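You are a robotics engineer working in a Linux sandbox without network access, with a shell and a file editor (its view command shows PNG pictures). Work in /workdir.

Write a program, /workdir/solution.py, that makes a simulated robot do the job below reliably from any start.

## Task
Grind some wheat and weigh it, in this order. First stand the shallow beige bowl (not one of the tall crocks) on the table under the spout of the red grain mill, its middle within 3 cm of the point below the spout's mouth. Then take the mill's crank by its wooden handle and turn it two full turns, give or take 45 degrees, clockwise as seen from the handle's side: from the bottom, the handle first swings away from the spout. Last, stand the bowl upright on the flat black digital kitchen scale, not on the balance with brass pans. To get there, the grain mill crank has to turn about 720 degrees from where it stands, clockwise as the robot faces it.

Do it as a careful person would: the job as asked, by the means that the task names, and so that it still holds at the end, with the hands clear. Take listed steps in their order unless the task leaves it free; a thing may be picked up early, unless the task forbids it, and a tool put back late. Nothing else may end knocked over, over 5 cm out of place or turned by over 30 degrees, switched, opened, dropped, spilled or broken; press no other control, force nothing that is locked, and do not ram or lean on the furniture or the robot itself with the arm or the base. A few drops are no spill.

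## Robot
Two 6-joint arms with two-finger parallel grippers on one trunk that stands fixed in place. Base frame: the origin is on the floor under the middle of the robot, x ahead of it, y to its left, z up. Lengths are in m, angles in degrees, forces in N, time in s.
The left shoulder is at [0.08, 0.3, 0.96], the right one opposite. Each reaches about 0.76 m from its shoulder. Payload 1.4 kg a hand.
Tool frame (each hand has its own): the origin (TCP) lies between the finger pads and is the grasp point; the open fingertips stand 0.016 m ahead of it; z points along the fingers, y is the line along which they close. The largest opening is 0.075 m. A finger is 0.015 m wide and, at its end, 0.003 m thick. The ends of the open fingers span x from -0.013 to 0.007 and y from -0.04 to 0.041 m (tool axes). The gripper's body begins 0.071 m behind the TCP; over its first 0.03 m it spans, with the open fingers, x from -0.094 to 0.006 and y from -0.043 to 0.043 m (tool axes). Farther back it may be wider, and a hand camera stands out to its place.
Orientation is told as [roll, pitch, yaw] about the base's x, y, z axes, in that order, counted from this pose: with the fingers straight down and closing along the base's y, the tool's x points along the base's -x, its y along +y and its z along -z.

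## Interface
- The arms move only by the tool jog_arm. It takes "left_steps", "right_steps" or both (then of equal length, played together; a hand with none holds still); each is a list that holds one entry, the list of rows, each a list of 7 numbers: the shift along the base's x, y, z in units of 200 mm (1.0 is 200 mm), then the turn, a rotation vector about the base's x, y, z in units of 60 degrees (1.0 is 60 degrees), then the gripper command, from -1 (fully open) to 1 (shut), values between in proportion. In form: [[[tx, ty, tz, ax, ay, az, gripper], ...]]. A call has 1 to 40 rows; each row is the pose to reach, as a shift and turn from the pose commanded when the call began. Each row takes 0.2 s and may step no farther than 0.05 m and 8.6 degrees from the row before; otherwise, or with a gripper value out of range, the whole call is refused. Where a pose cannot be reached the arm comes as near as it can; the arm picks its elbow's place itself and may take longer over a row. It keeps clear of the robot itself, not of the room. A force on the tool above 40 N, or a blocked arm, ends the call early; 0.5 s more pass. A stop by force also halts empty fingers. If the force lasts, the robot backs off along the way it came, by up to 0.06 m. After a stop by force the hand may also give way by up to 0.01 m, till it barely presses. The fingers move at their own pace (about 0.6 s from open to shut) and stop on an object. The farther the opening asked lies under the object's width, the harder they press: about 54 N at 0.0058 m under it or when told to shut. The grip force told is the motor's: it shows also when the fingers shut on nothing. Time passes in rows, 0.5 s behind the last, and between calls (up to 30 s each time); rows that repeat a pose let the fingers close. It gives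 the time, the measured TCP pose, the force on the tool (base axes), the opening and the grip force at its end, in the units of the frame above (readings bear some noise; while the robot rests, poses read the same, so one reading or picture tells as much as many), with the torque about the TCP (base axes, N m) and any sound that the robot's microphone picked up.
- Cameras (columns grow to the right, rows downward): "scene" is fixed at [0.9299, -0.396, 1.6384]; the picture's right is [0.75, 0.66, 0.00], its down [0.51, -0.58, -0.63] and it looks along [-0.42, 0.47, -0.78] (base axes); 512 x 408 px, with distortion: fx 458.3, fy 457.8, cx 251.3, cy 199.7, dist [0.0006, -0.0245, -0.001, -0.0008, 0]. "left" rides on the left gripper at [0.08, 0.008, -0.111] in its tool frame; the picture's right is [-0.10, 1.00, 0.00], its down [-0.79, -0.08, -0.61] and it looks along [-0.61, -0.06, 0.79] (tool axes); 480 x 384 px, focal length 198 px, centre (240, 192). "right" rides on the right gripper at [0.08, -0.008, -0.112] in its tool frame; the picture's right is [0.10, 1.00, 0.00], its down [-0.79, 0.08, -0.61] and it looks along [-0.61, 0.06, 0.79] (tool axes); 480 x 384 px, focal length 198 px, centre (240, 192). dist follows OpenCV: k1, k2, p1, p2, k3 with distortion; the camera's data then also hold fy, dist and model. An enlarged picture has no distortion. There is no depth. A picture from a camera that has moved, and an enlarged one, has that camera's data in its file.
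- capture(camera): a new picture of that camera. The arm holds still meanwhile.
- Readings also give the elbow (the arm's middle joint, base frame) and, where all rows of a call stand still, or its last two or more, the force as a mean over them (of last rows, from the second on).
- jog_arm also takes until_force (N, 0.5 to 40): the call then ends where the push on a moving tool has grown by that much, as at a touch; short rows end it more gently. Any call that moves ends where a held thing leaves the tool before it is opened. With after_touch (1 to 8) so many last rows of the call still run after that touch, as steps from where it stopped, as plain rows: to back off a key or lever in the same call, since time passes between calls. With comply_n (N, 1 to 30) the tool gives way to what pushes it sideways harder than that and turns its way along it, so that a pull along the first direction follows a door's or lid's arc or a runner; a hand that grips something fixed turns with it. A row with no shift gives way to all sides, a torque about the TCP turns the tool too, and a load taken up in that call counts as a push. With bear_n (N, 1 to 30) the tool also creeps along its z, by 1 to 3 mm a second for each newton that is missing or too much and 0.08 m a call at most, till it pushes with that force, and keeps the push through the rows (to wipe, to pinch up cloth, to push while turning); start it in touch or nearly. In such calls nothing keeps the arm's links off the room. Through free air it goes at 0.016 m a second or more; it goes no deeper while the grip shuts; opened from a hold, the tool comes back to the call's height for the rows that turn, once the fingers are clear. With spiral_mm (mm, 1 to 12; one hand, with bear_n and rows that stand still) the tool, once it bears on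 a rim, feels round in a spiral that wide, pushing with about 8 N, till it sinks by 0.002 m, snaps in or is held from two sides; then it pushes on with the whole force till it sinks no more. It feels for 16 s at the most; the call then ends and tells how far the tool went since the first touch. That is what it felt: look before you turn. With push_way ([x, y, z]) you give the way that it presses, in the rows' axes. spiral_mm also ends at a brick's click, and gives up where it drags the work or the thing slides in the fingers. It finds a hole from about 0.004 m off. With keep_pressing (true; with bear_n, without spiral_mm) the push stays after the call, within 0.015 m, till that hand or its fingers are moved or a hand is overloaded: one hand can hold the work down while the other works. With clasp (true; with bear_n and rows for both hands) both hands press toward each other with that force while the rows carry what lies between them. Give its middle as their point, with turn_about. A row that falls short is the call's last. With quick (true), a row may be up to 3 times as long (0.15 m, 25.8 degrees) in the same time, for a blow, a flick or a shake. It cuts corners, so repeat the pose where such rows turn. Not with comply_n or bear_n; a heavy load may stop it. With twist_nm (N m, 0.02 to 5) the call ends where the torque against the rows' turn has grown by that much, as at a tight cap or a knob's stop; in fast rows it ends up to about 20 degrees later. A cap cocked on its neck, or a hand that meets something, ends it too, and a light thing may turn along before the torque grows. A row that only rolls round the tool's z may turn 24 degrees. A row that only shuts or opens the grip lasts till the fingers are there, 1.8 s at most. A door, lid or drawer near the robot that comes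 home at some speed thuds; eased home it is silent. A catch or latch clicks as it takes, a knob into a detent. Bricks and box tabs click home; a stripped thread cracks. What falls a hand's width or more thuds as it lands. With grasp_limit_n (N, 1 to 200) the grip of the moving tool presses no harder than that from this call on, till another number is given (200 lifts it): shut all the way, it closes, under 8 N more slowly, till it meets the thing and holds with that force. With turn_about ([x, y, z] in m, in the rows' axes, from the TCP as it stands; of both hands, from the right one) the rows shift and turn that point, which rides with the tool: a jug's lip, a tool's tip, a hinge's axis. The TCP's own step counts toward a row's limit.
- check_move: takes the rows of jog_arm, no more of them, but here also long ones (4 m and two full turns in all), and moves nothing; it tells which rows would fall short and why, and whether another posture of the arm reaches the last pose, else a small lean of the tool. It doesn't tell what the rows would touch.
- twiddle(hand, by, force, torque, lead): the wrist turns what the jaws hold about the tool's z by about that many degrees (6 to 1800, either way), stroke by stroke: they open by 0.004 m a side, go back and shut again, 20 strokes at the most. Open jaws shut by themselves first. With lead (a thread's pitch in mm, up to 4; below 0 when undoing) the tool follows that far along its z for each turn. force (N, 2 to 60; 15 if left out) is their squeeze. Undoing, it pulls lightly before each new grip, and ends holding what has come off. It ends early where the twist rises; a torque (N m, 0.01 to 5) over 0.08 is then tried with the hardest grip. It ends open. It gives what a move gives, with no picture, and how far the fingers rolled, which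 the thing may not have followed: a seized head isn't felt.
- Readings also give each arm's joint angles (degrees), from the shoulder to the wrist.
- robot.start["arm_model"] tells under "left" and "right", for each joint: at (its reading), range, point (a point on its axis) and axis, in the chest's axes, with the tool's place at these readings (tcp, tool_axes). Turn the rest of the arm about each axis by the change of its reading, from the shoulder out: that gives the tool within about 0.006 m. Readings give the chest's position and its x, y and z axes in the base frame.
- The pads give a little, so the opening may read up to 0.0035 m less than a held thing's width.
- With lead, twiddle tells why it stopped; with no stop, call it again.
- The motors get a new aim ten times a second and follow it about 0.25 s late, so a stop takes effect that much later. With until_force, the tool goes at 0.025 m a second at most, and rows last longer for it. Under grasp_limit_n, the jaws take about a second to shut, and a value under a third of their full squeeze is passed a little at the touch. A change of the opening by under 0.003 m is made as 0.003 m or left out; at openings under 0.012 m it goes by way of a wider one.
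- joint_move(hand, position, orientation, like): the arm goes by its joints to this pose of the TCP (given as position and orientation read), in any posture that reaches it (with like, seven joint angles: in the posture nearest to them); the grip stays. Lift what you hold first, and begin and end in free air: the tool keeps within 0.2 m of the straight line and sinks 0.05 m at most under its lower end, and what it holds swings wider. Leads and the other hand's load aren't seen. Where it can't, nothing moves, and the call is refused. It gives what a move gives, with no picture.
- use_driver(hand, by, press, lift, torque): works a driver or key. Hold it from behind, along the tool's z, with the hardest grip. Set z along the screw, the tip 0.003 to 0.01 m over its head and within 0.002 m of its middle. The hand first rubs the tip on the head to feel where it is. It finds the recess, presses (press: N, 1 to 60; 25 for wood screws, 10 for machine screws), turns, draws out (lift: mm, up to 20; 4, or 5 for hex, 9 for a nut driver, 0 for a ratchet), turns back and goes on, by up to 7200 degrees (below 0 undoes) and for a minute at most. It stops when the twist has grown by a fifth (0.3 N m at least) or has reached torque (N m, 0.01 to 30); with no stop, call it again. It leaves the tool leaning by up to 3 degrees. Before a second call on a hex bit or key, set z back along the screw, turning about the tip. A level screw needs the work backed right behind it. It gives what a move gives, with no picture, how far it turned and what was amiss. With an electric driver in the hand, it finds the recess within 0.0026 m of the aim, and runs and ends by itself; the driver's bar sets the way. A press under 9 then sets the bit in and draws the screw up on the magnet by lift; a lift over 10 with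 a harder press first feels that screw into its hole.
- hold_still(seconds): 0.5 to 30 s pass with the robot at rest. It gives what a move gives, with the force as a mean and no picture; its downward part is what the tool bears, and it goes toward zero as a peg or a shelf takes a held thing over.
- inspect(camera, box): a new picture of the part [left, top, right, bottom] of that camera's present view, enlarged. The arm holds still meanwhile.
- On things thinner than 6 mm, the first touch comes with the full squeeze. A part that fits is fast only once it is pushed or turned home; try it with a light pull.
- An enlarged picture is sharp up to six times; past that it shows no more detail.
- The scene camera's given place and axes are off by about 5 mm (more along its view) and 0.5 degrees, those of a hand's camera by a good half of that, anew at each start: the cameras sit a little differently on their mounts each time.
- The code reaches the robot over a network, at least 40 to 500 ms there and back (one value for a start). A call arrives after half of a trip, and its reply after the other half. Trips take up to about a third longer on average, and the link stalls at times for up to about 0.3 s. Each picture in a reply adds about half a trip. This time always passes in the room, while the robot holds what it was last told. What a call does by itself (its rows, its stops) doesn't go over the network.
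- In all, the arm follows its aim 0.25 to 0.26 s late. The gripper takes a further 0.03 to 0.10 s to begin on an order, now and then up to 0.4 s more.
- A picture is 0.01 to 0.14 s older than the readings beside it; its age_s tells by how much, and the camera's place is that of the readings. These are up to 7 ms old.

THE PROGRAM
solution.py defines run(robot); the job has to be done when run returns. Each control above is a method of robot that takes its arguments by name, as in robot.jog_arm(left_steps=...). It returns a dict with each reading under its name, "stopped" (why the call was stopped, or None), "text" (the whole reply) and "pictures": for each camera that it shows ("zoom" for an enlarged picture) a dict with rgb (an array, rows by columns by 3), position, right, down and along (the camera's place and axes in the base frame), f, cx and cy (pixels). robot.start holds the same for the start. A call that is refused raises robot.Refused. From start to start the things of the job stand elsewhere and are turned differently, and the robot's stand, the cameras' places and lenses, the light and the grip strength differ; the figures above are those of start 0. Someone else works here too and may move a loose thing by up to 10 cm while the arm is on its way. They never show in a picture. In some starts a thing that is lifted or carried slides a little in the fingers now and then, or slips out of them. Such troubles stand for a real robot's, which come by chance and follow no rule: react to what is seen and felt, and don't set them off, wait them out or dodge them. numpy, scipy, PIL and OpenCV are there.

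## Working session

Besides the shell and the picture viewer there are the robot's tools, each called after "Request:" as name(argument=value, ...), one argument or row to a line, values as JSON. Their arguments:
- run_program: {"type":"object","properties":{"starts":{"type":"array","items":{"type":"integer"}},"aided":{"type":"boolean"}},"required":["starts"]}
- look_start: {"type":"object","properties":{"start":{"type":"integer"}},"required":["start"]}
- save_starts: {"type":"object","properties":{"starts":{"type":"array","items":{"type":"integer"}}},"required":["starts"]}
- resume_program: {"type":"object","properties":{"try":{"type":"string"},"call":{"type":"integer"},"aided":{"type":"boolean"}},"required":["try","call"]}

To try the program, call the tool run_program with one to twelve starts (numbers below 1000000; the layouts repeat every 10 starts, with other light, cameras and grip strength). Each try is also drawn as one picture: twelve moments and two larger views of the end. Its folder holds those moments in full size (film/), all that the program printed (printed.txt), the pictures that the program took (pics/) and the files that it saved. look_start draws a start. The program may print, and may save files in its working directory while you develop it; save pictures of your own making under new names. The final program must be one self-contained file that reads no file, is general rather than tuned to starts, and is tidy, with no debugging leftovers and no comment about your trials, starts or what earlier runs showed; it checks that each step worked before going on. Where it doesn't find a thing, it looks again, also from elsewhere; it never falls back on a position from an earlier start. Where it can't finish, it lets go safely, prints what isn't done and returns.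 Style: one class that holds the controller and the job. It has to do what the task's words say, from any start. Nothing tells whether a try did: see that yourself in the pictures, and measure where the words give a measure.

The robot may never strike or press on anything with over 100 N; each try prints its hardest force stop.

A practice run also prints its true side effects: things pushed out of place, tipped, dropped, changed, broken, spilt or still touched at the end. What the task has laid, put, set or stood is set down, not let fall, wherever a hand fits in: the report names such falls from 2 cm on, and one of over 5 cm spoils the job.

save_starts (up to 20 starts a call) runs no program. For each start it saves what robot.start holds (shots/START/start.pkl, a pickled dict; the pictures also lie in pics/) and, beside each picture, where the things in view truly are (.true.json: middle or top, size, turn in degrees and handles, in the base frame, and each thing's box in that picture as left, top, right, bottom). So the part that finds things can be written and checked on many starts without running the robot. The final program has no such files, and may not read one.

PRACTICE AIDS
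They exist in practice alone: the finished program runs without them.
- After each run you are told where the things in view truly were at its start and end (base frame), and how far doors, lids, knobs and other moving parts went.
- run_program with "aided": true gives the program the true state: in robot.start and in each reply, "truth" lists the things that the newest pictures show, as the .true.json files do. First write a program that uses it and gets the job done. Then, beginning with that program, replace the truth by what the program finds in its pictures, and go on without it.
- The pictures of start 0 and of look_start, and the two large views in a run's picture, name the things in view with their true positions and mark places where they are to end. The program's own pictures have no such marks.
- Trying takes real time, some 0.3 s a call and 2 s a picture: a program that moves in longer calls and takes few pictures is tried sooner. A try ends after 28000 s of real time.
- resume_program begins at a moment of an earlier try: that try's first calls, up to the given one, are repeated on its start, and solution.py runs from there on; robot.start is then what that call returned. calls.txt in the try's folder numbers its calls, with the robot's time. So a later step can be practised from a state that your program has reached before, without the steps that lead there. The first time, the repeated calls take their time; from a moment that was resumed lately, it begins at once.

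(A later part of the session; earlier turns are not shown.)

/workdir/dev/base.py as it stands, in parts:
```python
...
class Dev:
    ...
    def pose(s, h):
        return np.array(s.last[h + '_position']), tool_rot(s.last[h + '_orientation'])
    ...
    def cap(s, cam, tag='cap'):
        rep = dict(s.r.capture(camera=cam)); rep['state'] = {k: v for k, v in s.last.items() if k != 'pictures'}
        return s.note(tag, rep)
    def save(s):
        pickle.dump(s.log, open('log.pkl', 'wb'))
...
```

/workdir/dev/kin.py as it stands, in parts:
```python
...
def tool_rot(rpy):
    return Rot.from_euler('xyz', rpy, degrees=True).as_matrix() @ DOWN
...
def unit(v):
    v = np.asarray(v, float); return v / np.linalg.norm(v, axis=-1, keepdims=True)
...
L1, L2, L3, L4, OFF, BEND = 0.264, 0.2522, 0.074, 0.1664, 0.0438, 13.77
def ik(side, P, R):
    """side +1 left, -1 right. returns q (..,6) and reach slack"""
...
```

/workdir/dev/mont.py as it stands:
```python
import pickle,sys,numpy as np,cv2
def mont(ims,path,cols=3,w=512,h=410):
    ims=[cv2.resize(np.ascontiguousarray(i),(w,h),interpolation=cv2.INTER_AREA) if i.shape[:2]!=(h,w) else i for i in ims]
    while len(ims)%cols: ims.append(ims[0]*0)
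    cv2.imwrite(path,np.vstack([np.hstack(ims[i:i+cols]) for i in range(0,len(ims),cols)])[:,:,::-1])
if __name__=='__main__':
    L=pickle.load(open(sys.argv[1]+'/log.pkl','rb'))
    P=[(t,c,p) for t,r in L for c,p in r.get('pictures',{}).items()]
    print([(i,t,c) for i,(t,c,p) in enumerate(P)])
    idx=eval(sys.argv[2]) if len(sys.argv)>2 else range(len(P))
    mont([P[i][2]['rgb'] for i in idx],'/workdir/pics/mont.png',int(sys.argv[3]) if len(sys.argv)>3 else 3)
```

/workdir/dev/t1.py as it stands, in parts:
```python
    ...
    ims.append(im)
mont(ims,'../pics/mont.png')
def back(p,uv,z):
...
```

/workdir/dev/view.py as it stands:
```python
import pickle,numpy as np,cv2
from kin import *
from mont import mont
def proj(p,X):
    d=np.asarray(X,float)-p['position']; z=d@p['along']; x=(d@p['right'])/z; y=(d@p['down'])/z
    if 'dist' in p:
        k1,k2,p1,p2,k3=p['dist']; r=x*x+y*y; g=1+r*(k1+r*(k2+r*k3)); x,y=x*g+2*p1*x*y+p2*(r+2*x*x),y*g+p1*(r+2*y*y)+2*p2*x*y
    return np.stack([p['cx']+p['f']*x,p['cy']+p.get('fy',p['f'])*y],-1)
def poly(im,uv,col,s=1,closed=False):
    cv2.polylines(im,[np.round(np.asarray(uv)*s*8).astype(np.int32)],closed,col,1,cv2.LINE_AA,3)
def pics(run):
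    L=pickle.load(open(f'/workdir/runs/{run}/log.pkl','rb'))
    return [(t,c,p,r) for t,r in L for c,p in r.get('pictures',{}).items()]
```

View /workdir/pics/mont.png

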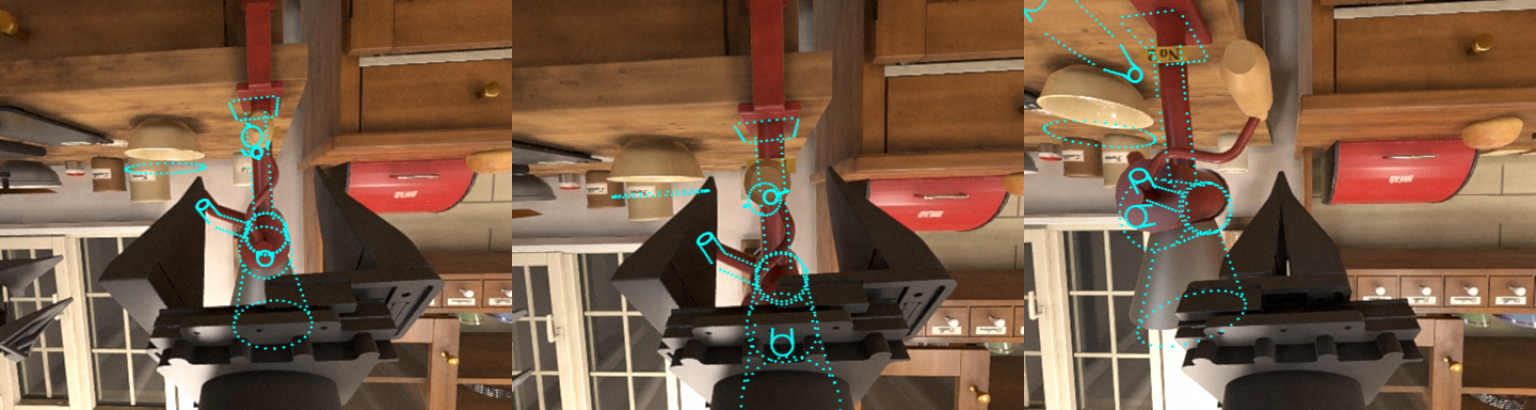

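```bash
cd /workdir/dev; cat > plan.py <<'EOF'
from kin import *
UP=np.array([0,0,1.0])
LOW=np.array([-148,-88,2,-88,2,-118.]);HIGH=np.array([148,118,175,88,178,118.])
def fk(side,q):
    q=np.radians(q);h=-side*q[...,0];o=np.zeros_like(h)
    u=np.stack([np.cos(h),np.sin(h),o],-1);n=np.stack([-np.sin(h),np.cos(h),o],-1)
    way=lambda a:u*np.sin(a)[...,None]+UP*np.cos(a)[...,None]
    pitch=q[...,1]+q[...,2]+q[...,3];S=np.array([0.06,0.3*side,0.96])+0.02*u
    E=S+L1*way(q[...,1]);P5=E+L2*way(q[...,1]+q[...,2]-np.radians(BEND));W=P5+L3*way(pitch)
    b=(side*(q[...,4]-np.pi/2))[...,None];z=way(pitch)*np.cos(b)+n*np.sin(b);x0=way(pitch+np.pi/2)
    r=(-side*q[...,5])[...,None];x=x0*np.cos(r)+np.cross(z,x0)*np.sin(r)
    return W+L4*z+OFF*x,np.stack([x,np.cross(z,x),z],-1),(S,E,P5,W,x0)
def balls(side,q,w):
    P,R,(S,E,P5,W,x0)=fk(side,q)
    t=[(-0.044,0,z,0.031) for z in(-0.1,-0.135,-0.17)]+[(x,y,-0.068,0.016) for x in(-0.082,-0.044,-0.006) for y in(-0.031,0,0.031)]
    t+=[(0.087,0,-0.117,0.02),(0.045,0,-0.12,0.01),(0.01,0,-0.12,0.01),(-0.082,0,-0.09,0.016)]
    for s in(1,-1):
        t+=[(x,s*(w/2+0.018),-0.049,0.011) for x in(-0.086,-0.058,-0.03,-0.002)]+[(-0.035,s*(w/2+0.008),-0.024,0.008),(0,s*(w/2+0.008),-0.02,0.008),(-0.014,s*(w/2+0.003),-0.002,0.005),(0.002,s*(w/2+0.001),0.011,0.006)]
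    t=np.array(t);C=P[...,None,:]+np.einsum('...ij,kj->...ki',R,t[:,:3])
    arm=[W-0.06*x0,(W+P5)/2-0.045*x0,P5]+[E+(P5-E)*k for k in(0,.2,.4,.6,.8)]+[S+(E-S)*.7]
    return np.concatenate([C,np.stack(arm,-2)],-2),np.r_[t[:,3],0.038,0.035,0.04,0.05,0.045,0.04,0.035,0.035,0.035]
def box(X,lo,hi):
    e=np.maximum(np.array(lo)-X,X-np.array(hi));return np.linalg.norm(np.maximum(e,0),axis=-1)+np.minimum(e.max(-1),0)
def cone(X,a,b,r0,r1):
    a=np.array(a);ax=np.array(b)-a;L=np.linalg.norm(ax);ax=ax/L;t=(X-a)@ax
    rad=np.linalg.norm(X-a-t[...,None]*ax,axis=-1)-(r0+(r1-r0)*np.clip(t/L,0,1));e=np.maximum(-t,t-L)
    return np.minimum(np.maximum(rad,e),0)+np.hypot(np.maximum(rad,0),np.maximum(e,0))
MILL=[((-0.002,0,0),(0.118,0,0),0.034,0.037),((-0.024,0,0),(0,0,0),0.009,0.009),((0.06,0,0.025),(0.06,0,0.125),0.033,0.06),((0.088,-0.02,-0.009),(0.122,-0.092,-0.03),0.012,0.012),((0.12,-0.09,-0.03),(0.147,-0.122,-0.061),0.012,0.012),((0.045,0,-0.2),(0.055,0,0),0.017,0.017)]
def clear(side,q,w,piv,M,scale=None,crank=True):
    C,r=balls(side,q,w);X=(C-piv)@M
    d=np.minimum.reduce([cone(X,*c) for c in MILL]+[box(X,(0.005,-3,-1),(1,0.07,-0.2)),box(X,(-0.005,-0.035,-0.3),(0.09,0.035,-0.185)),box(X,(0.15,0.1,-1),(1,2,0.3)),box(C,(-0.07,-0.45,0),(0.16,0.45,0.86)),cone(C,(-0.045,0,0),(-0.045,0,2),0.025,0.025),cone(X,(0.262,-0.665,-0.1),(0.262,-0.665,-0.06),0.1,0.1)])
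    if crank: d=np.minimum(d,np.minimum(cone(X,(-0.082,0,-0.12),(0,0,-0.12),0.013,0.013),cone(X,(-0.016,0,0),(-0.016,0,-0.12),0.012,0.012)))
    if scale is not None: d=np.minimum(d,box((C-scale)@M,(-0.092,-0.085,-0.1),(0.128,0.085,0)))
    return (d-r).min(-1)
def jm(q): return np.minimum(q-LOW,HIGH-q).min(-1)
def bowl_grip(c,psi,gam,flip,alpha=np.radians(17),depth=0.012):
    psi,gam,flip=np.broadcast_arrays(psi,gam,flip)
    out=np.stack([np.cos(psi),np.sin(psi),0*psi],-1);n=out*np.cos(alpha)-UP*np.sin(alpha);dn=-out*np.sin(alpha)-UP*np.cos(alpha)
    y=n*flip[...,None];x0=np.cross(y,dn);g=gam[...,None];z=dn*np.cos(g)-x0*np.sin(g);x=np.cross(y,z)
    P=np.r_[c[:2],0.901]+0.073*out+dn*(0.024-0.016*np.cos(g)-0.004*np.sin(g))
    return P,np.stack([x,y,z],-1)
def crank_grip(piv,M,th,phi,beta):
    th,phi,beta=np.broadcast_arrays(th,phi,beta);o=0*th
    H=np.stack([o-0.056,0.12*np.sin(th),-0.12*np.cos(th)],-1)
    y=np.stack([o,np.cos(phi),np.sin(phi)],-1);x0=np.stack([o,np.sin(phi),-np.cos(phi)],-1)
    z=np.array([1,0,0])*np.cos(beta)[...,None]+x0*np.sin(beta)[...,None];x=np.cross(y,z)
    return piv+(H+0.012*x+0.010*z)@M.T,M@np.stack([x,y,z],-1)
def layout(i):
    import json
    T={t['name']:t for t in json.load(open(f'/workdir/shots/{i}/pics/000_scene.true.json'))['things']}
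    c=T['grain mill crank'];a=unit(c['axis']);return np.array(c['pivot']),np.column_stack([a,np.cross(UP,a),UP]),np.array(T['flour bowl']['centre']),np.array(T['grain mill catching spot']['top']),np.array(T['kitchen scale pan']['top'])
if __name__=='__main__':
    for i in range(10):
        piv,M,b,spot,pan=layout(i);print('layout',i)
        psi=np.radians(np.arange(0,360,5.))[:,None];G=np.arange(-30,81,10.)
        for side in(1,-1):
          for flip in(1,-1):
            s=''
            for c,dz in((b,0),(spot,0),(pan,0.018)):
                P,R=bowl_grip(c,psi,np.radians(G),flip);q,sl=ik(side,P+dz*UP,R);cl=clear(side,q,0.04,piv,M,pan)
                ok=(jm(q)>4)&(sl>0.006)&(cl>0.008);n=ok.sum(0);s+=' | '+''.join('.' if k==0 else str(min(k,9)) for k in n)
            th=np.radians(np.arange(0,360,15.))
            print('  side',side,'flip',flip,s)
          P,R=crank_grip(piv,M,th[:,None,None],th[None,:,None],np.radians(np.arange(-60,61,10.)));q,sl=ik(side,P,R)
          ok=(jm(q)>6)&(sl>0.012)&(clear(side,q,0.06,piv,M,pan,False)>0.012)
          run=np.zeros(ok.shape,int);alive=ok.copy()
          for k in range(1,20):
              alive&=np.roll(ok,(-k,-k),(0,1));run+=alive
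          print('     longest stroke from each 15 deg:',run.max((1,2)))
EOF
time python3 plan.py
```

```text
layout 0
  side 1 flip 1  | .........3.. | ..1......... | ..........7.
  side 1 flip -1  | ........99.. | 1.....3799.. | ..........3.
     longest stroke from each 15 deg: [12 12 12 14 14 14 14 14 13 12 12 12 12 12 13 14 14 14 14 14 13 13 12 12]
  side -1 flip 1  | ............ | ............ | 5444.399999.
  side -1 flip -1  | ............ | ............ | 4453.499999.
     longest stroke from each 15 deg: [0 0 0 0 0 0 0 0 0 0 0 0 0 2 3 5 5 5 5 4 3 3 2 1]
layout 1
  side 1 flip 1  | 2365556899.. | .135654435.. | 667799999999
  side 1 flip -1  | 6766999999.. | 7544699999.. | 667799999999
     longest stroke from each 15 deg: [13 13 13 14 14 14 14 13 12 11 11 11 11 11 12 14 14 14 14 14 13 13 13 13]
  side -1 flip 1  | ............ | ............ | 444...999999
  side -1 flip -1  | ............ | ............ | 444...999999
     longest stroke from each 15 deg: [0 0 0 0 0 0 0 0 0 0 0 0 0 0 0 0 0 0 0 0 0 0 0 0]
layout 2
  side 1 flip 1  | ............ | ............ | ............
  side 1 flip -1  | ............ | 21.1368999.. | ............
     longest stroke from each 15 deg: [ 7  7  6  6  6  8  8 15 14 13 12 12 12 12 12 13 12 12 11 11 10 10  9  8]
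  side -1 flip 1  | .........7.. | 3568999989.. | 9999999999..
  side -1 flip -1  | .........7.. | 9999999999.. | 8999999999..
     longest stroke from each 15 deg: [13 14 14 14 14 14 14 13 12 12 11 14 14 14 14 14 14 14 14 14 14 14 14 14]
layout 3
  side 1 flip 1  | ............ | ............ | ............
  side 1 flip -1  | ............ | ............ | ............
     longest stroke from each 15 deg: [14 14 14 14 14 14 14 14 14 14 14 14 14 14 14 14 14 14 14 14 14 14 14 14]
  side -1 flip 1  | 22.....37... | 21.....894.. | 9999999999..
  side -1 flip -1  | 22.....897.. | 22.....899.. | 9999999999..
     longest stroke from each 15 deg: [0 0 0 0 0 0 0 0 0 0 0 0 0 2 3 3 3 4 4 4 3 3 2 1]
layout 4
  side 1 flip 1  | ............ | ............ | ............
  side 1 flip -1  | ............ | ............ | ............
     longest stroke from each 15 deg: [14 14 14 14 14 14 14 14 14 14 14 14 14 14 14 14 14 14 14 14 14 14 14 14]
  side -1 flip 1  | ............ | 442...6993.. | 9999999999..
  side -1 flip -1  | ............ | 442...6999.. | 9999999999..
     longest stroke from each 15 deg: [2 1 0 0 0 0 0 0 0 0 0 2 2 3 3 3 4 5 5 5 4 4 3 3]
layout 5
  side 1 flip 1  | ............ | ............ | ............
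  side 1 flip -1  | ............ | ............ | ............
     longest stroke from each 15 deg: [14 14 14 14 14 14 14 14 14 14 14 14 14 14 14 14 14 14 14 14 14 14 14 14]
  side -1 flip 1  | 1......499.. | 5689999999.. | 9999999999..
  side -1 flip -1  | 1......499.. | 9999999999.. | 9999999999..
     longest stroke from each 15 deg: [ 9  9  8  7  6  5  5  5  5  4  4  4  5  5  5  5  6  7 10  9 10 10 10 10]
layout 6
  side 1 flip 1  | ............ | ............ | ............
  side 1 flip -1  | ............ | ............ | ............
     longest stroke from each 15 deg: [14 14 14 14 14 14 14 14 14 14 14 14 14 14 14 14 14 14 14 14 14 14 14 14]
  side -1 flip 1  | ........73.. | 442...6999.. | 9999999999..
  side -1 flip -1  | ........77.. | 442...6999.. | 6678999999..
     longest stroke from each 15 deg: [2 1 0 0 0 0 0 0 0 0 0 2 2 3 3 3 4 5 5 5 4 4 3 3]
layout 7
  side 1 flip 1  | ............ | ............ | ............
  side 1 flip -1  | ............ | ............ | ............
     longest stroke from each 15 deg: [14 14 14 14 14 14 14 14 14 14 14 14 14 14 14 14 14 14 14 14 14 14 14 14]
  side -1 flip 1  | ........99.. | 6678999999.. | 99999999999.
  side -1 flip -1  | 1.......99.. | 6678999999.. | 99999999999.
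     longest stroke from each 15 deg: [3 2 1 0 0 0 0 0 0 0 2 3 3 3 3 4 5 6 7 6 6 5 5 4]
layout 8
  side 1 flip 1  | ............ | ..1......... | .........998
  side 1 flip -1  | .........8.. | 1.....3799.. | .........976
     longest stroke from each 15 deg: [12 12 12 14 14 14 14 14 13 12 12 12 12 12 13 14 14 14 14 14 13 13 12 12]
  side -1 flip 1  | ............ | ............ | 677899999999
  side -1 flip -1  | ............ | ............ | 676899999999
     longest stroke from each 15 deg: [0 0 0 0 0 0 0 0 0 0 0 0 0 2 3 5 5 5 5 4 3 3 2 1]
layout 9
  side 1 flip 1  | ............ | ............ | .........399
  side 1 flip -1  | ............ | ............ | .........399
     longest stroke from each 15 deg: [11 14 14 14 14 14 14 14 14 14 14 14 14 14 14 14 14 14 14 14 14 14 13 12]
  side -1 flip 1  | ............ | ........89.. | 999999999999
  side -1 flip -1  | ............ | ........99.. | 999999999996
     longest stroke from each 15 deg: [0 0 0 0 0 0 0 0 0 0 0 0 0 2 3 3 4 4 4 4 3 3 2 1]
real	0m10.634s
user	0m10.439s
sys	0m0.352s
```

```bash
cd /workdir/dev; cat > base2.py <<'EOF'
SIDE={'left':1,'right':-1}
class Dev2(Dev):
    def __init__(s,robot):
        super().__init__(robot); s.cmd={h:s.pose(h) for h in SIDE}
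        c=s.T['grain mill crank'];a=unit(c['axis']);s.piv=np.array(c['pivot']);s.M=np.column_stack([a,np.cross(UP,a),UP])
        s.pan=np.array(s.T['kitchen scale pan']['top']);s.spot=np.array(s.T['grain mill catching spot']['top']);s.bowl=np.array(s.T['flour bowl']['centre'])
    def note(s,tag,rep,h=None):
        if 'left_position' in rep: s.last=rep
        s.log.append((tag,rep))
        if h:
            P,R=s.pose(h);Pc,Rc=s.cmd[h]
            print(tag,'t',rep['t'],rep['stopped'] or '','dP',((P-Pc)*1000).round(0),'dR',Rot.from_matrix(R@Rc.T).as_rotvec(degrees=True).round(1),'F',rep[h+'_contact_force'],'w',rep[h+'_grip_width'],rep[h+'_finger_force'],[k+str(v) for k,v in rep.items() if 'reach' in k or 'sound' in k])
        return rep
    def play(s,h,path,grip=None,tag='play',**kw):
        if grip is not None: s.grip[h]=grip
        for i in range(0,len(path),40):
            P0,R0=s.cmd[h];part=path[i:i+40]
            rows=[[*((P-P0)/0.2),*(Rot.from_matrix(R@R0.T).as_rotvec(degrees=True)/60),s.grip[h]] for P,R in part]
            rep=s.r.jog_arm(**{h+'_steps':[[[float(v) for v in r] for r in rows]]},**kw);s.cmd[h]=part[-1];s.note(tag,rep,h)
            if rep['stopped'] or any('reach' in k for k in rep): s.cmd[h]=s.pose(h);break
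        return rep
    def line(s,h,P,R=None,step=0.02,**kw):
        P0,R0=s.cmd[h];R=R0 if R is None else R;w=Rot.from_matrix(R@R0.T).as_rotvec()
        n=int(max(1,np.ceil(np.linalg.norm(P-P0)/step),np.ceil(np.degrees(np.linalg.norm(w))/6)))
        return s.play(h,[(P0+(P-P0)*k/n,Rot.from_rotvec(w*k/n).as_matrix()@R0) for k in range(1,n+1)],**kw)
    def joints(s,h,q,**kw):
        q0=ik(SIDE[h],*s.cmd[h])[0];n=int(np.ceil(np.abs(q-q0).sum()/8+1))
        Q=q0+(q-q0)*np.arange(1,n+1)[:,None]/n;P,R,_=fk(SIDE[h],Q)
        print('  clearance',clear(SIDE[h],Q,0.075,s.piv,s.M,s.pan).min().round(3))
        return s.play(h,list(zip(P,R)),tag='joints',**kw)
    def settle(s,h,P,R,n=1):
        for _ in range(n):
            Pm,Rm=s.pose(h);s.line(h,s.cmd[h][0]+0.8*(P-Pm),Rot.from_rotvec(0.8*Rot.from_matrix(R@Rm.T).as_rotvec()).as_matrix()@s.cmd[h][1],tag='settle')
    def shut(s,h,g,**kw): return s.play(h,[s.cmd[h]],g,'grip',**kw)
    def tr(s,rep,*names):
        for t in rep['truth']:
            if t['name'] in names: print('   TRUE',t['name'],t.get('now',''),t['centre'],t.get('tilt',''))
EOF
cat > mk.sh <<'EOF'
#!/bin/bash
cd /workdir/dev
( sed '/^if __name__/,$d' kin.py; sed '/^if __name__/,$d;/^from kin/d' plan.py; cat base.py base2.py; cat $1 ) > ../solution.py
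python3 -m py_compile ../solution.py
EOF
cat > e2.py <<'EOF'
def run(robot):
    d=Dev2(robot)
    try:
        h='left';side=1;rad=np.radians
        S=120;plan=[]
        for t0 in range(0,360,S):
            th=np.arange(t0-10,t0+S+11,10.);ph=np.arange(-180,180,5.);be=np.arange(-20,41,5.)
            P,R=crank_grip(d.piv,d.M,rad(th)[:,None,None],rad(ph[None,:,None]+th[:,None,None]-t0),rad(be));q,sl=ik(side,P,R)
            sc=np.minimum.reduce([jm(q)/20,sl/0.04,clear(side,q,0.06,d.piv,d.M,d.pan,False)/0.025]).min(0)-0.002*abs(be)
            i,j=np.unravel_index(sc.argmax(),sc.shape);plan.append((ph[i],be[j]));print(t0,ph[i],be[j],sc.max())
        G=lambda t,p,b:crank_grip(d.piv,d.M,rad(t),rad(p),rad(b))
        P,R=G(0,*plan[0]);d.joints(h,ik(side,P-0.07*R[:,2],R)[0]);d.cap(h)
        d.line(h,P,R);d.settle(h,P,R);d.cap(h)
        for k in range(6):
            t0=k*S;p,b=plan[k%3]
            d.shut(h,1.0);d.cap(h)
            off=d.cmd[h][0]-G(t0,p,b)[0]
            for half in(0,1):
                d.play(h,[G(t0+x,p+x,b) for x in np.arange(6,61,6)+60*half],tag='turn');d.tr(d.cap(h),'grain mill crank')
            if d.last['stopped']: break
            d.shut(h,-1.0);d.tr(d.cap(h),'grain mill crank')
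            if k==5: break
            p2,b2=plan[(k+1)%3];n=int(abs(p+S-p2)/7+abs(b-b2)/7+1)
            d.play(h,[G(t0+S,p+S+(p2-p-S)*j/n,b+(b2-b)*j/n) for j in range(1,n+1)],tag='rewind');d.tr(d.cap(h),'grain mill crank')
        P,R=d.cmd[h];d.line(h,P-0.08*R[:,2]);d.cap('scene')
    finally:
        d.save()
EOF
./mk.sh e2.py
```

```text
(no output)
```

Request:
run_program(
  starts=[0],
  aided=true,
)

```text
start 0: the program ran to its end; ended at 86 s after 65 calls; force stops 0; side effects: none; picture: runs/004_start0/film.png
truly, at the start (base frame, m): flour bowl middle [0.735, 0.114, 0.871], turned 109.0 degrees; grain mill catching spot top [0.71, 0.185, 0.84], turned -90.0 degrees; grain mill crank middle [0.524, 0.31, 0.952], turned to -0.0 degrees (shut 0.0, open 360.0); kitchen scale pan top [0.676, -0.12, 0.858], turned 90.0 degrees; kitchen scale middle [0.694, -0.12, 0.849], turned 90.0 degrees; left balance tray middle [0.82, -0.355, 0.958], turned to 0.0 degrees (shut -12.0, open 12.0); kitchen scale tare button middle [0.78, -0.065, 0.859], slid to -0.0 (shut 0.0, open 0.002)
truly, at the end (base frame, m): flour bowl middle [0.735, 0.114, 0.871], turned 109.0 degrees; grain mill catching spot top [0.71, 0.185, 0.84], turned -90.0 degrees; grain mill crank middle [0.524, 0.392, 1.009], turned to 429.0 degrees (shut 0.0, open 360.0); kitchen scale pan top [0.676, -0.12, 0.858], turned 90.0 degrees; kitchen scale middle [0.694, -0.12, 0.849], turned 90.0 degrees; left balance tray middle [0.82, -0.355, 0.958], turned to 0.0 degrees (shut -12.0, open 12.0); kitchen scale tare button middle [0.78, -0.065, 0.859], slid to -0.0 (shut 0.0, open 0.002)
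truly, parts that move: grain mill crank turns from 0 (shut) to 360 (open) degrees: -0 at the start, -0.5 to 466 on the way, 429 at the end; left balance tray turns from -12 (shut) to 12 (open) degrees: 0 at the start, 0 to 0 on the way, 0 at the end; kitchen scale tare button slides from 0 (shut) to 2 (open) mm: -0 at the start, -0 to -0 on the way, -0 at the end
-1.  0.  2.] dR [ 0.4 -0.3  0. ] F [-1.2, 0.0, 0.9] w 0.0236 53.9 []
turn t 41.0  dP [-4. -7.  8.] dR [-2.  -0.2 -0.7] F [-2.7, -2.8, 4.5] w 0.0236 53.9 []
   TRUE grain mill crank 291.5 [0.524, 0.228, 1.008] 
turn t 43.8  dP [-6. -7. -3.] dR [ 0.7  1.8 -0.4] F [-5.6, -4.7, 2.5] w 0.0236 53.8 []
   TRUE grain mill crank 354.8 [0.524, 0.302, 0.953] 
grip t 45.5  dP [-6. -8. -3.] dR [ 0.8  1.8 -0.5] F [-0.7, -0.9, 1.3] w 0.0749 0.0 []
   TRUE grain mill crank 354.8 [0.524, 0.302, 0.953] 
rewind t 49.9  dP [ 2. -0.  4.] dR [ 0.7 -0.5 -0. ] F [0.2, -0.3, 2.3] w 0.0749 0.2 []
   TRUE grain mill crank 354.8 [0.524, 0.302, 0.953] 
grip t 51.2  dP [3. 0. 3.] dR [ 0.5 -0.4  0.3] F [1.9, -1.1, 2.7] w 0.0245 53.8 []
turn t 54.0  dP [ -1. -13.  -7.] dR [-3.5  0.4 -0.6] F [2.4, -3.1, -4.2] w 0.0245 54.3 []
   TRUE grain mill crank 408.9 [0.524, 0.376, 0.982] 
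turn t 56.7  dP [ -2.  -3. -20.] dR [-3.2  2.5  0. ] F [0.5, -1.9, -1.7] w 0.0243 54.4 []
   TRUE grain mill crank 466.0 [0.524, 0.394, 1.064] 
grip t 58.1  dP [-0. -1. -8.] dR [-0.7  1.3 -0.3] F [0.9, -0.7, -0.5] w 0.075 0.1 []
   TRUE grain mill crank 459.5 [0.524, 0.396, 1.054] 
rewind t 62.9  dP [ 0. -1.  4.] dR [ 0.7 -0.4 -0. ] F [-2.2, -2.2, -0.3] w 0.075 0.1 []
   TRUE grain mill crank 429.0 [0.524, 0.392, 1.009] 
grip t 64.2  dP [ 0. -2.  4.] dR [ 0.3 -0.4 -0. ] F [0.0, 0.0, 1.9] w 0.0 41.8 []
turn t 67.0  dP [ 1. -0. -6.] dR [-0.2  0.6  0.1] F [-0.6, 0.9, -2.3] w 0.0 41.5 []
   TRUE grain mill crank 429.0 [0.524, 0.392, 1.009] 
turn t 69.8  dP [-0.  1.  4.] dR [-0.7 -0.2 -0.2] F [-2.5, 0.9, -0.2] w 0.0 41.6 []
   TRUE grain mill crank 429.0 [0.524, 0.392, 1.009] 
grip t 71.2  dP [-1.  2.  4.] dR [-0.2 -0.5  0.2] F [-2.0, 2.0, 0.1] w 0.0749 0.0 []
   TRUE grain mill crank 429.0 [0.524, 0.392, 1.009] 
rewind t 75.9  dP [-1. -1.  6.] dR [ 0.6 -0.7 -0.1] F [1.6, 0.3, 3.0] w 0.0749 0.1 []
   TRUE grain mill crank 429.0 [0.524, 0.392, 1.009] 
grip t 77.3  dP [-1. -1.  4.] dR [ 0.4 -0.5 -0.1] F [-2.2, 0.3, 0.6] w 0.0 41.6 []
turn t 80.0  dP [ 1. -0.  5.] dR [-0.6 -0.4  0.2] F [1.1, 0.7, 1.9] w 0.0 41.9 []
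   TRUE grain mill crank 429.0 [0.524, 0.392, 1.009] 
turn t 82.8  dP [ 1. -2.  3.] dR [-0.7 -0.3 -0.2] F [-0.1, -1.3, 1.2] w 0.0 41.7 []
   TRUE grain mill crank 429.0 [0.524, 0.392, 1.009] 
grip t 84.1  dP [ 0. -2.  2.] dR [-0.2 -0.2 -0.1] F [0.3, -0.8, 1.8] w 0.075 0.0 []
   TRUE grain mill crank 429.0 [0.524, 0.392, 1.009] 
play t 85.6  dP [ 3. -0. -1.] dR [ 0.   0.1 -0.2] F [3.6, 0.2, -2.9] w 0.075 0.0 []
```

```bash
cd /workdir; head -n 32 runs/004_start0/printed.txt | cut -c1-130; python3 dev/mont.py runs/004_start0 '[1,2,4,5,6,7,9,10,11,19,20,21]' 4 >/dev/null
```

```text
0 -55.0 30.0 1.5751940498570616
120 -60.0 20.0 1.5911025716442724
240 -60.0 35.0 1.5267579754679121
  clearance 0.015
joints t 8.6  dP [0. 0. 1.] dR [ 0.4 -0.1 -0.2] F [1.0, -1.7, 3.9] w 0.075 0.2 []
play t 10.1  dP [-3. -1. -2.] dR [ 0.1  0.1 -0.3] F [-3.7, 0.4, 2.0] w 0.075 0.2 []
settle t 10.9  dP [-2. -1. -1.] dR [-0.1  0.  -0.2] F [-5.0, -2.0, 1.5] w 0.075 0.1 []
grip t 12.2  dP [-2.  0. -4.] dR [-0.1  0.5  0.3] F [-1.5, 0.4, 1.1] w 0.0243 54.5 []
turn t 15.1  dP [-2. -9. -8.] dR [-3.6  0.6 -0.1] F [2.8, 0.6, -1.8] w 0.0243 53.8 []
   TRUE grain mill crank 53.9 [0.524, 0.381, 0.988] 
turn t 17.8  dP [ -3.   2. -19.] dR [-2.4  2.8  0.9] F [5.6, -0.8, 0.4] w 0.0243 54.6 []
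   TRUE grain mill crank 108.8 [0.524, 0.393, 1.068] 
grip t 19.3  dP [ 0.  1. -7.] dR [-0.2  1.   0.2] F [2.3, 0.9, -0.2] w 0.0747 0.0 []
   TRUE grain mill crank 109.1 [0.524, 0.393, 1.069] 
rewind t 24.1  dP [1. 5. 2.] dR [ 0.8 -0.   1.3] F [0.0, 0.2, 2.8] w 0.0747 0.3 []
   TRUE grain mill crank 109.2 [0.524, 0.393, 1.069] 
grip t 25.4  dP [ 1.  9. -6.] dR [0.5 1.1 2.4] F [0.2, 2.3, 0.0] w 0.0245 54.2 []
turn t 28.1  dP [-2.  9.  8.] dR [ 0.  -1.4  1.3] F [-1.0, 1.5, 3.0] w 0.0245 53.8 []
   TRUE grain mill crank 175.0 [0.524, 0.318, 1.127] 
turn t 30.9  dP [-4. -4. 14.] dR [-0.2 -1.  -0.7] F [-5.0, 0.0, 4.9] w 0.0245 54.1 []
   TRUE grain mill crank 234.7 [0.524, 0.238, 1.091] 
grip t 32.2  dP [-1. -2.  4.] dR [ 0.3 -0.1 -0.3] F [-1.5, 0.0, 0.9] w 0.075 0.1 []
   TRUE grain mill crank 234.7 [0.524, 0.238, 1.091] 
rewind t 36.9  dP [-1. -0.  5.] dR [ 0.2 -0.7 -0.2] F [2.1, 0.6, 2.4] w 0.075 0.0 []
   TRUE grain mill crank 234.7 [0.524, 0.238, 1.091] 
grip t 38.3  dP [-1.  0.  2.] dR [ 0.4 -0.3  0. ] F [-1.2, 0.0, 0.9] w 0.0236 53.9 []
turn t 41.0  dP [-4. -7.  8.] dR [-2.  -0.2 -0.7] F [-2.7, -2.8, 4.5] w 0.0236 53.9 []
   TRUE grain mill crank 291.5 [0.524, 0.228, 1.008] 
turn t 43.8  dP [-6. -7. -3.] dR [ 0.7  1.8 -0.4] F [-5.6, -4.7, 2.5] w 0.0236 53.8 []
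   TRUE grain mill crank 354.8 [0.524, 0.302, 0.953] 
grip t 45.5  dP [-6. -8. -3.] dR [ 0.8  1.8 -0.5] F [-0.7, -0.9, 1.3] w 0.0749 0.0 []
   TRUE grain mill crank 354.8 [0.524, 0.302, 0.953] 
```

View /workdir/pics/mont.png

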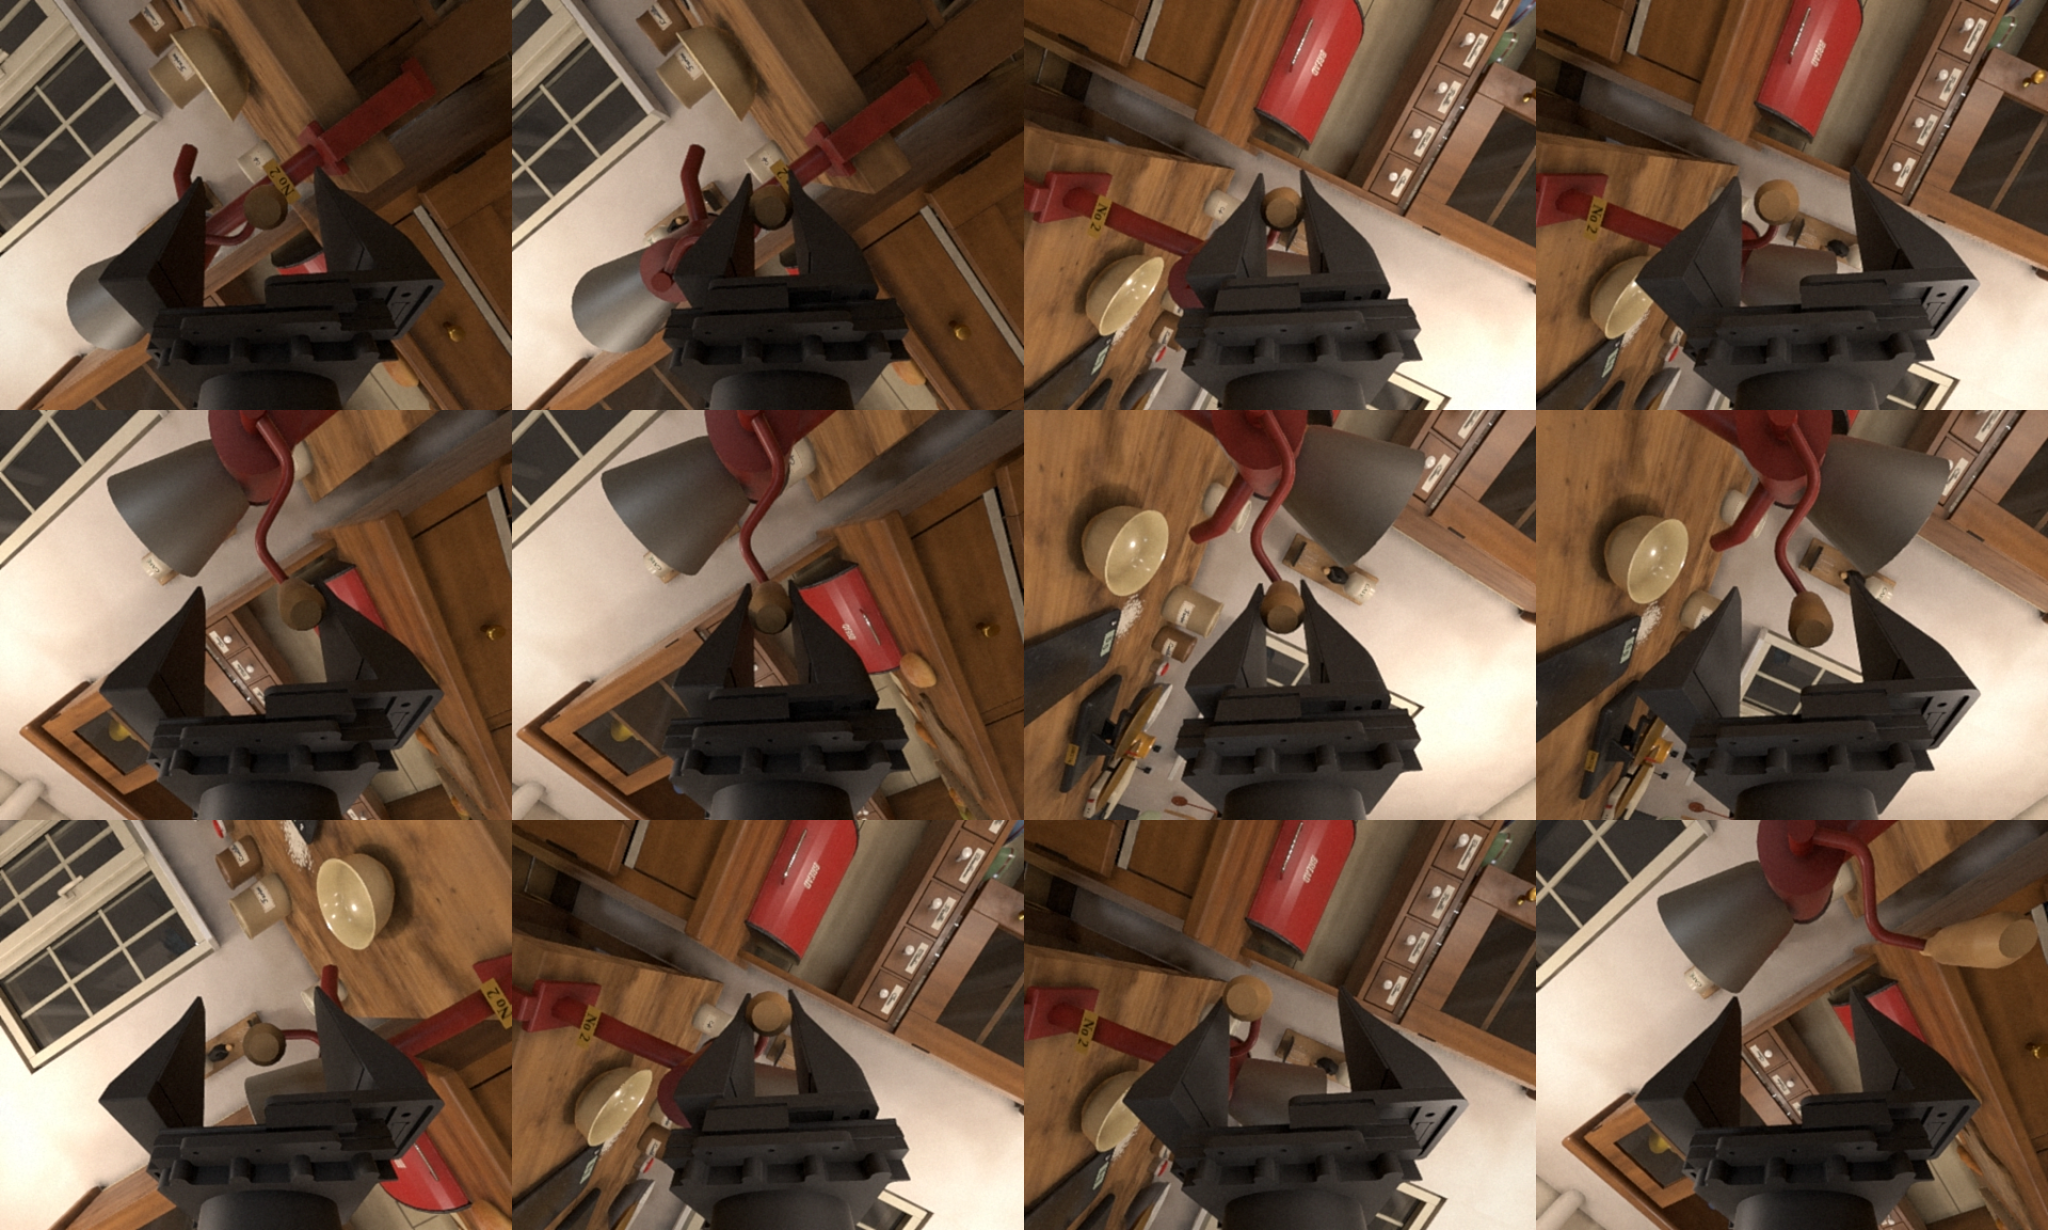

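```bash
cd /workdir/dev; cat > vis.py <<'EOF'
from view import *
from plan import *
from scipy.optimize import least_squares
# cones: start, end, radii, which end circles show as edges
BODY=[((-0.002,0,0),(0.1085,0,0),0.0324,0.0324,1),((0.1085,0,0),(0.1171,0,0),0.0371,0.0371,3),((-0.024,0,0),(-0.002,0,0),0.0085,0.0085,1),
 ((0.0593,0,0.025),(0.0593,0,0.1244),0.0324,0.0595,2),((0.0881,-0.0196,-0.0087),(0.12,-0.0901,-0.0302),0.0119,0.0119,0),((0.12,-0.0901,-0.0302),(0.1436,-0.1188,-0.0596),0.0119,0.0119,2),
 ((0.0449,0,-0.19),(0.0467,0,-0.12),0.0138,0.0138,0),((0.0467,0,-0.12),(0.058,0,-0.025),0.0138,0.0138,0)]
def handle(th):
    y,z=0.12*np.sin(th),-0.12*np.cos(th);pr=[(-0.0814,0.0082),(-0.0732,0.013),(-0.0378,0.012),(-0.0186,0.0057)]
    return [((a,y,z),(b,y,z),r,s,3*(i==0)) for i,((a,r),(b,s)) in enumerate(zip(pr,pr[1:]))]
def sdf(C,X): return np.minimum.reduce([cone(X,*c[:4]) for c in C])
def outline(C,eye,gap=0.005,hide=()):
    P=[];T=[]
    for a,b,r0,r1,rings in C:
        a=np.array(a,float);b=np.array(b,float);L=np.linalg.norm(b-a);ax=(b-a)/L;e=eye-a;h=e@ax;u=e-h*ax;rho=np.linalg.norm(u)+1e-9;u/=rho;w=np.cross(ax,u)
        c=(r0+(r1-r0)*h/L)/rho
        for sg in(1,-1) if abs(c)<1 else ():
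            n=c*u+sg*np.sqrt(1-c*c)*w;p,q=a+r0*n,b+r1*n;k=int(np.linalg.norm(q-p)/gap)+1
            P.append(p+(q-p)*(np.arange(k)[:,None]+.5)/k);T.append(np.tile(unit(q-p),(k,1)))
        for bit,o,r in((1,a,r0),(2,b,r1)):
            th=np.linspace(0,2*np.pi,max(12,int(6.3*r/gap)),endpoint=False)[:,None]
            if rings&bit: P.append(o+r*(np.cos(th)*u+np.sin(th)*w));T.append(-np.sin(th)*u+np.cos(th)*w)
    P=np.vstack(P);T=np.vstack(T);s=np.r_[0.0:0.02:0.004,0.02:0.25:0.008];s=s[None]*np.minimum(1,np.linalg.norm(eye-P,axis=1)/0.25)[:,None]
    ok=sdf(list(C)+list(hide),P[:,None]+unit(eye-P)[:,None]*s[...,None]).min(1)>-0.0007
    return P[ok],T[ok]
def feat(rgb,sig=1.0):
    l=np.log(cv2.GaussianBlur(rgb.astype(np.float32),(0,0),sig)+8)
    return np.dstack([0.4*l.mean(2),1.5*(l[...,0]-l[...,1]),l[...,1]-l[...,2]])
def sample(F,g): return cv2.remap(F,g[...,0].astype(np.float32),g[...,1].astype(np.float32),cv2.INTER_LINEAR,borderMode=cv2.BORDER_REPLICATE)
def search(F,uv,n,rng):
    s=np.arange(-rng-2,rng+2.1,1.0);pr=sample(F,uv[:,None]+n[:,None]*s[:,None])
    m=np.linalg.norm(pr[:,2:]-pr[:,:-2],axis=2);s=s[1:-1]
    k=np.clip((np.minimum(m,0.25+0.1*m)*np.exp(-0.5*(s/(0.8*rng))**2)).argmax(1),1,len(s)-2);i=np.arange(len(uv))
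    a,b,c=m[i,k-1],m[i,k],m[i,k+1]
    return s[k]+np.clip(0.5*(a-c)/np.minimum(a-2*b+c,-1e-6),-1,1),b
def handmask(p,w):
    """pixels that the gripper covers in its own camera"""
    m=np.zeros(p['rgb'].shape[:2],np.uint8);g=cv2.GaussianBlur(p['rgb'],(0,0),1).astype(float)
    m[255:,90:420]=1
    for s in(1,-1):
        k=w/0.075;tip=243+s*k*60;cv2.fillConvexPoly(m,np.int32([[tip-4*s,155],[tip+s*10,160],[243+s*(75+k*95),250],[243+s*(75+k*95),330],[tip-2*s,330]]),1)
    return m>0
def fitcam(p,C,o,M,ranges=(16,12,8,6,4,3,2),sig=(0.01,np.radians(4)),mask=None,about=None,v0=None):
    F=feat(p['rgb']);v=np.zeros(6) if v0 is None else v0.copy();about=p['position'] if about is None else about;S=np.repeat(sig,3)
    def pose(v):
        r=Rot.from_rotvec(v[3:]).as_matrix();return about+r@(o-about)+v[:3],r@M
    for rng in ranges:
        o1,M1=pose(v);P,T=outline(C,(p['position']-o1)@M1)
        X=o1+P@M1.T;uv=proj(p,X);t=unit(proj(p,X+1e-4*T@M1.T)-uv);n=t[:,::-1]*[1,-1]
        ok=(uv>3).all(1)&(uv<np.array(F.shape[1::-1])-4).all(1)&((X-p['position'])@p['along']>0.03)
        P,uv,n=P[ok],uv[ok],n[ok]
        if mask is not None: ok=~mask[uv[:,1].astype(int),uv[:,0].astype(int)];P,uv,n=P[ok],uv[ok],n[ok]
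        off,m=search(F,uv,n,rng);tg=uv+n*off[:,None];wt=np.minimum(m/0.1,1)
        def r(v):
            o1,M1=pose(v);e=((proj(p,o1+P@M1.T)-tg)*n).sum(1);c=rng/3
            return np.r_[wt*np.sign(e)*c*np.sqrt(np.log1p((e/c)**2))/max(1,c),v/S]
        v=least_squares(r,v,x_scale=S,max_nfev=8).x
    return v,pose(v),((abs(off)<1.2)&(m>0.06)).mean(),uv
if __name__=='__main__':
    P=pics('004_start0');o=np.array([0.558,0.31,1.04]);ims=[];out=[]
    for i,(t,c,p,r) in enumerate(P[:-1]):
        st=r['state'];th=np.radians([t['now'] for t in r['truth'] if t['name']=='grain mill crank'][0]);tcp=np.array(st['left_position']);R=tool_rot(st['left_orientation'])
        best=None
        for a in(0,0.06,-0.06):
          for b in (0,0.05,-0.05):
            f=fitcam(p,BODY+handle(th),o,np.eye(3),mask=handmask(p,st['left_grip_width']),about=tcp,v0=np.r_[0,0,0,a*p['right']+b*p['down']])
            if best is None or f[2]>best[2]: best=f
        v,_,qual,uv=best
        print(i,round(np.degrees(th)),'q',np.round(st['left_joint angles']),'true-read mm',(-v[:3]*1000).round(0),'deg',np.degrees(-v[3:]).round(1),round(qual,2),len(uv));out.append((st,v,qual,len(uv)))
        im=p['rgb'].copy();im[handmask(p,st['left_grip_width'])]//=2
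        for u in uv: cv2.circle(im,tuple(np.round(u*8).astype(int)),6,(0,255,255),-1,cv2.LINE_AA,3)
        ims.append(im)
    pickle.dump(out,open('cal.pkl','wb'))
    mont([ims[i] for i in(0,1,3,6,8,10,13,19,20)],'../pics/mont.png',3,480,384)
EOF
time python3 vis.py
```

```text
0 0 q [-26.   8.   0. 144. -36.  42.  39.] true-read mm [-14.   2.  12.] deg [-3.2  1.5  0.3] 0.83 212
1 0 q [-17.  21.   0. 135. -44.  50.  44.] true-read mm [-8.  4. 11.] deg [-3.2  0.9  0.2] 0.8 187
2 0 q [-17.  21.   0. 135. -44.  51.  45.] true-read mm [-3.  5. 12.] deg [-2.9  0.4  0. ] 0.81 190
3 54 q [-18.   6.   0. 123.  -7.  75. -11.] true-read mm [-7. -3.  8.] deg [-4.  -1.2  1.2] 0.91 176
4 109 q [ -4.  -2.   0. 121. -12. 114. -60.] true-read mm [ 1. -3.  0.] deg [-1.   0.7 -0.9] 0.89 94
5 109 q [ -3.  -2.   0. 121. -14. 114. -62.] true-read mm [-2. -3.  2.] deg [-2.8 -2.1 -0.3] 0.83 142
6 109 q [-32.   5.   0. 113. -13.  43.  50.] true-read mm [-4.  5. 12.] deg [-2.6 -0.4  0. ] 0.84 212
7 117 q [-32.   5.   0. 113. -12.  44.  50.] true-read mm [-7.  7. 10.] deg [-3.1 -0.5  0.8] 0.86 200
8 175 q [ -3.  -8.   0. 100.  16.  88.  -0.] true-read mm [-3. -1. 11.] deg [-3.1 -1.3  0.2] 0.86 208
9 235 q [ 29.   1.   0. 115. -13. 135. -52.] true-read mm [ 1. -8.  4.] deg [-3.  -1.6 -1.4] 0.87 226
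10 235 q [ 29.   2.   0. 115. -14. 135. -52.] true-read mm [ 0. -7.  3.] deg [-2.9 -1.8 -1.5] 0.88 268
11 235 q [ -1.  -2.   0. 114.  -3.  59.  54.] true-read mm [-7.  3. 10.] deg [-3.1  0.5 -0.6] 0.93 159
12 235 q [ -1.  -2.   0. 114.  -3.  59.  54.] true-read mm [-2.  4. 10.] deg [-2.8  0.5 -0.5] 0.87 219
13 292 q [ 16.   5.   0. 117.   4. 102.  11.] true-read mm [-2. -5.  7.] deg [-3.2 -0.7 -0.2] 0.89 164
14 355 q [ 17.  22.   0. 134. -40. 135. -48.] true-read mm [ 1. -6.  2.] deg [-2.8 -1.6 -0.2] 0.83 167
15 355 q [ 17.  22.   0. 134. -39. 135. -48.] true-read mm [-0. -5.  2.] deg [-2.9 -1.5 -0.5] 0.91 172
16 355 q [-16.  20.   0. 135. -43.  50.  44.] true-read mm [-8.  2. 11.] deg [-3.2  0.9 -0. ] 0.75 167
17 354 q [-16.  20.   0. 135. -44.  51.  44.] true-read mm [-5.  2. 12.] deg [-3.   0.5 -0.1] 0.89 163
18 409 q [-17.   6.   0. 123.  -7.  75. -11.] true-read mm [-5. -4.  9.] deg [-3.4 -1.5  0.6] 0.91 156
19 466 q [ -3.  -2.   0. 121. -12. 113. -59.] true-read mm [-4. -5.  1.] deg [-1.7 -0.2 -0.6] 0.9 88
20 460 q [ -3.  -3.   0. 121. -14. 113. -62.] true-read mm [-2. -4. -2.] deg [-3.2 -3.1 -0.9] 0.82 146
21 429 q [-31.   4.   0. 113. -13.  42.  50.] true-read mm [-5.  4. 11.] deg [-3.  -0.6 -0.5] 0.87 239
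22 429 q [-31.   4.   0. 113. -13.  42.  50.] true-read mm [-4.  4. 11.] deg [-3.  -0.7 -0.5] 0.86 244
23 429 q [ -2.  -6.   0. 100.  17.  88.  -0.] true-read mm [-1. -2. 10.] deg [-3.3 -0.9 -0.1] 0.91 214
24 429 q [ 28.   2.   0. 115. -13. 135. -51.] true-read mm [ 1. -5.  2.] deg [-2.9 -1.9 -1.1] 0.91 228
25 429 q [ 28.   2.   0. 116. -14. 135. -52.] true-read mm [ 1. -5.  3.] deg [-2.8 -1.9 -1.1] 0.92 223
26 429 q [ -1.  -2.   0. 114.  -3.  60.  54.] true-read mm [-8.  0.  4.] deg [-2.4 -1.4  0.5] 0.96 113
27 429 q [ -1.  -2.   0. 114.  -3.  59.  54.] true-read mm [-4.  3. 11.] deg [-2.8  0.7 -0.7] 0.89 190
28 429 q [ 16.   6.   0. 117.   4. 103.  10.] true-read mm [ 2.  2. 10.] deg [-3.3 -0.  -0.8] 0.89 130
29 429 q [ 15.  22.   0. 133. -41. 134. -47.] true-read mm [-9. -7. -0.] deg [-2.6 -0.3  0.9] 0.71 204
30 429 q [ 15.  22.   0. 133. -41. 134. -48.] true-read mm [ 3. -6.  0.] deg [-3.  -2.4 -0.2] 0.84 182
real	0m34.119s
user	0m34.146s
sys	0m0.235s
```

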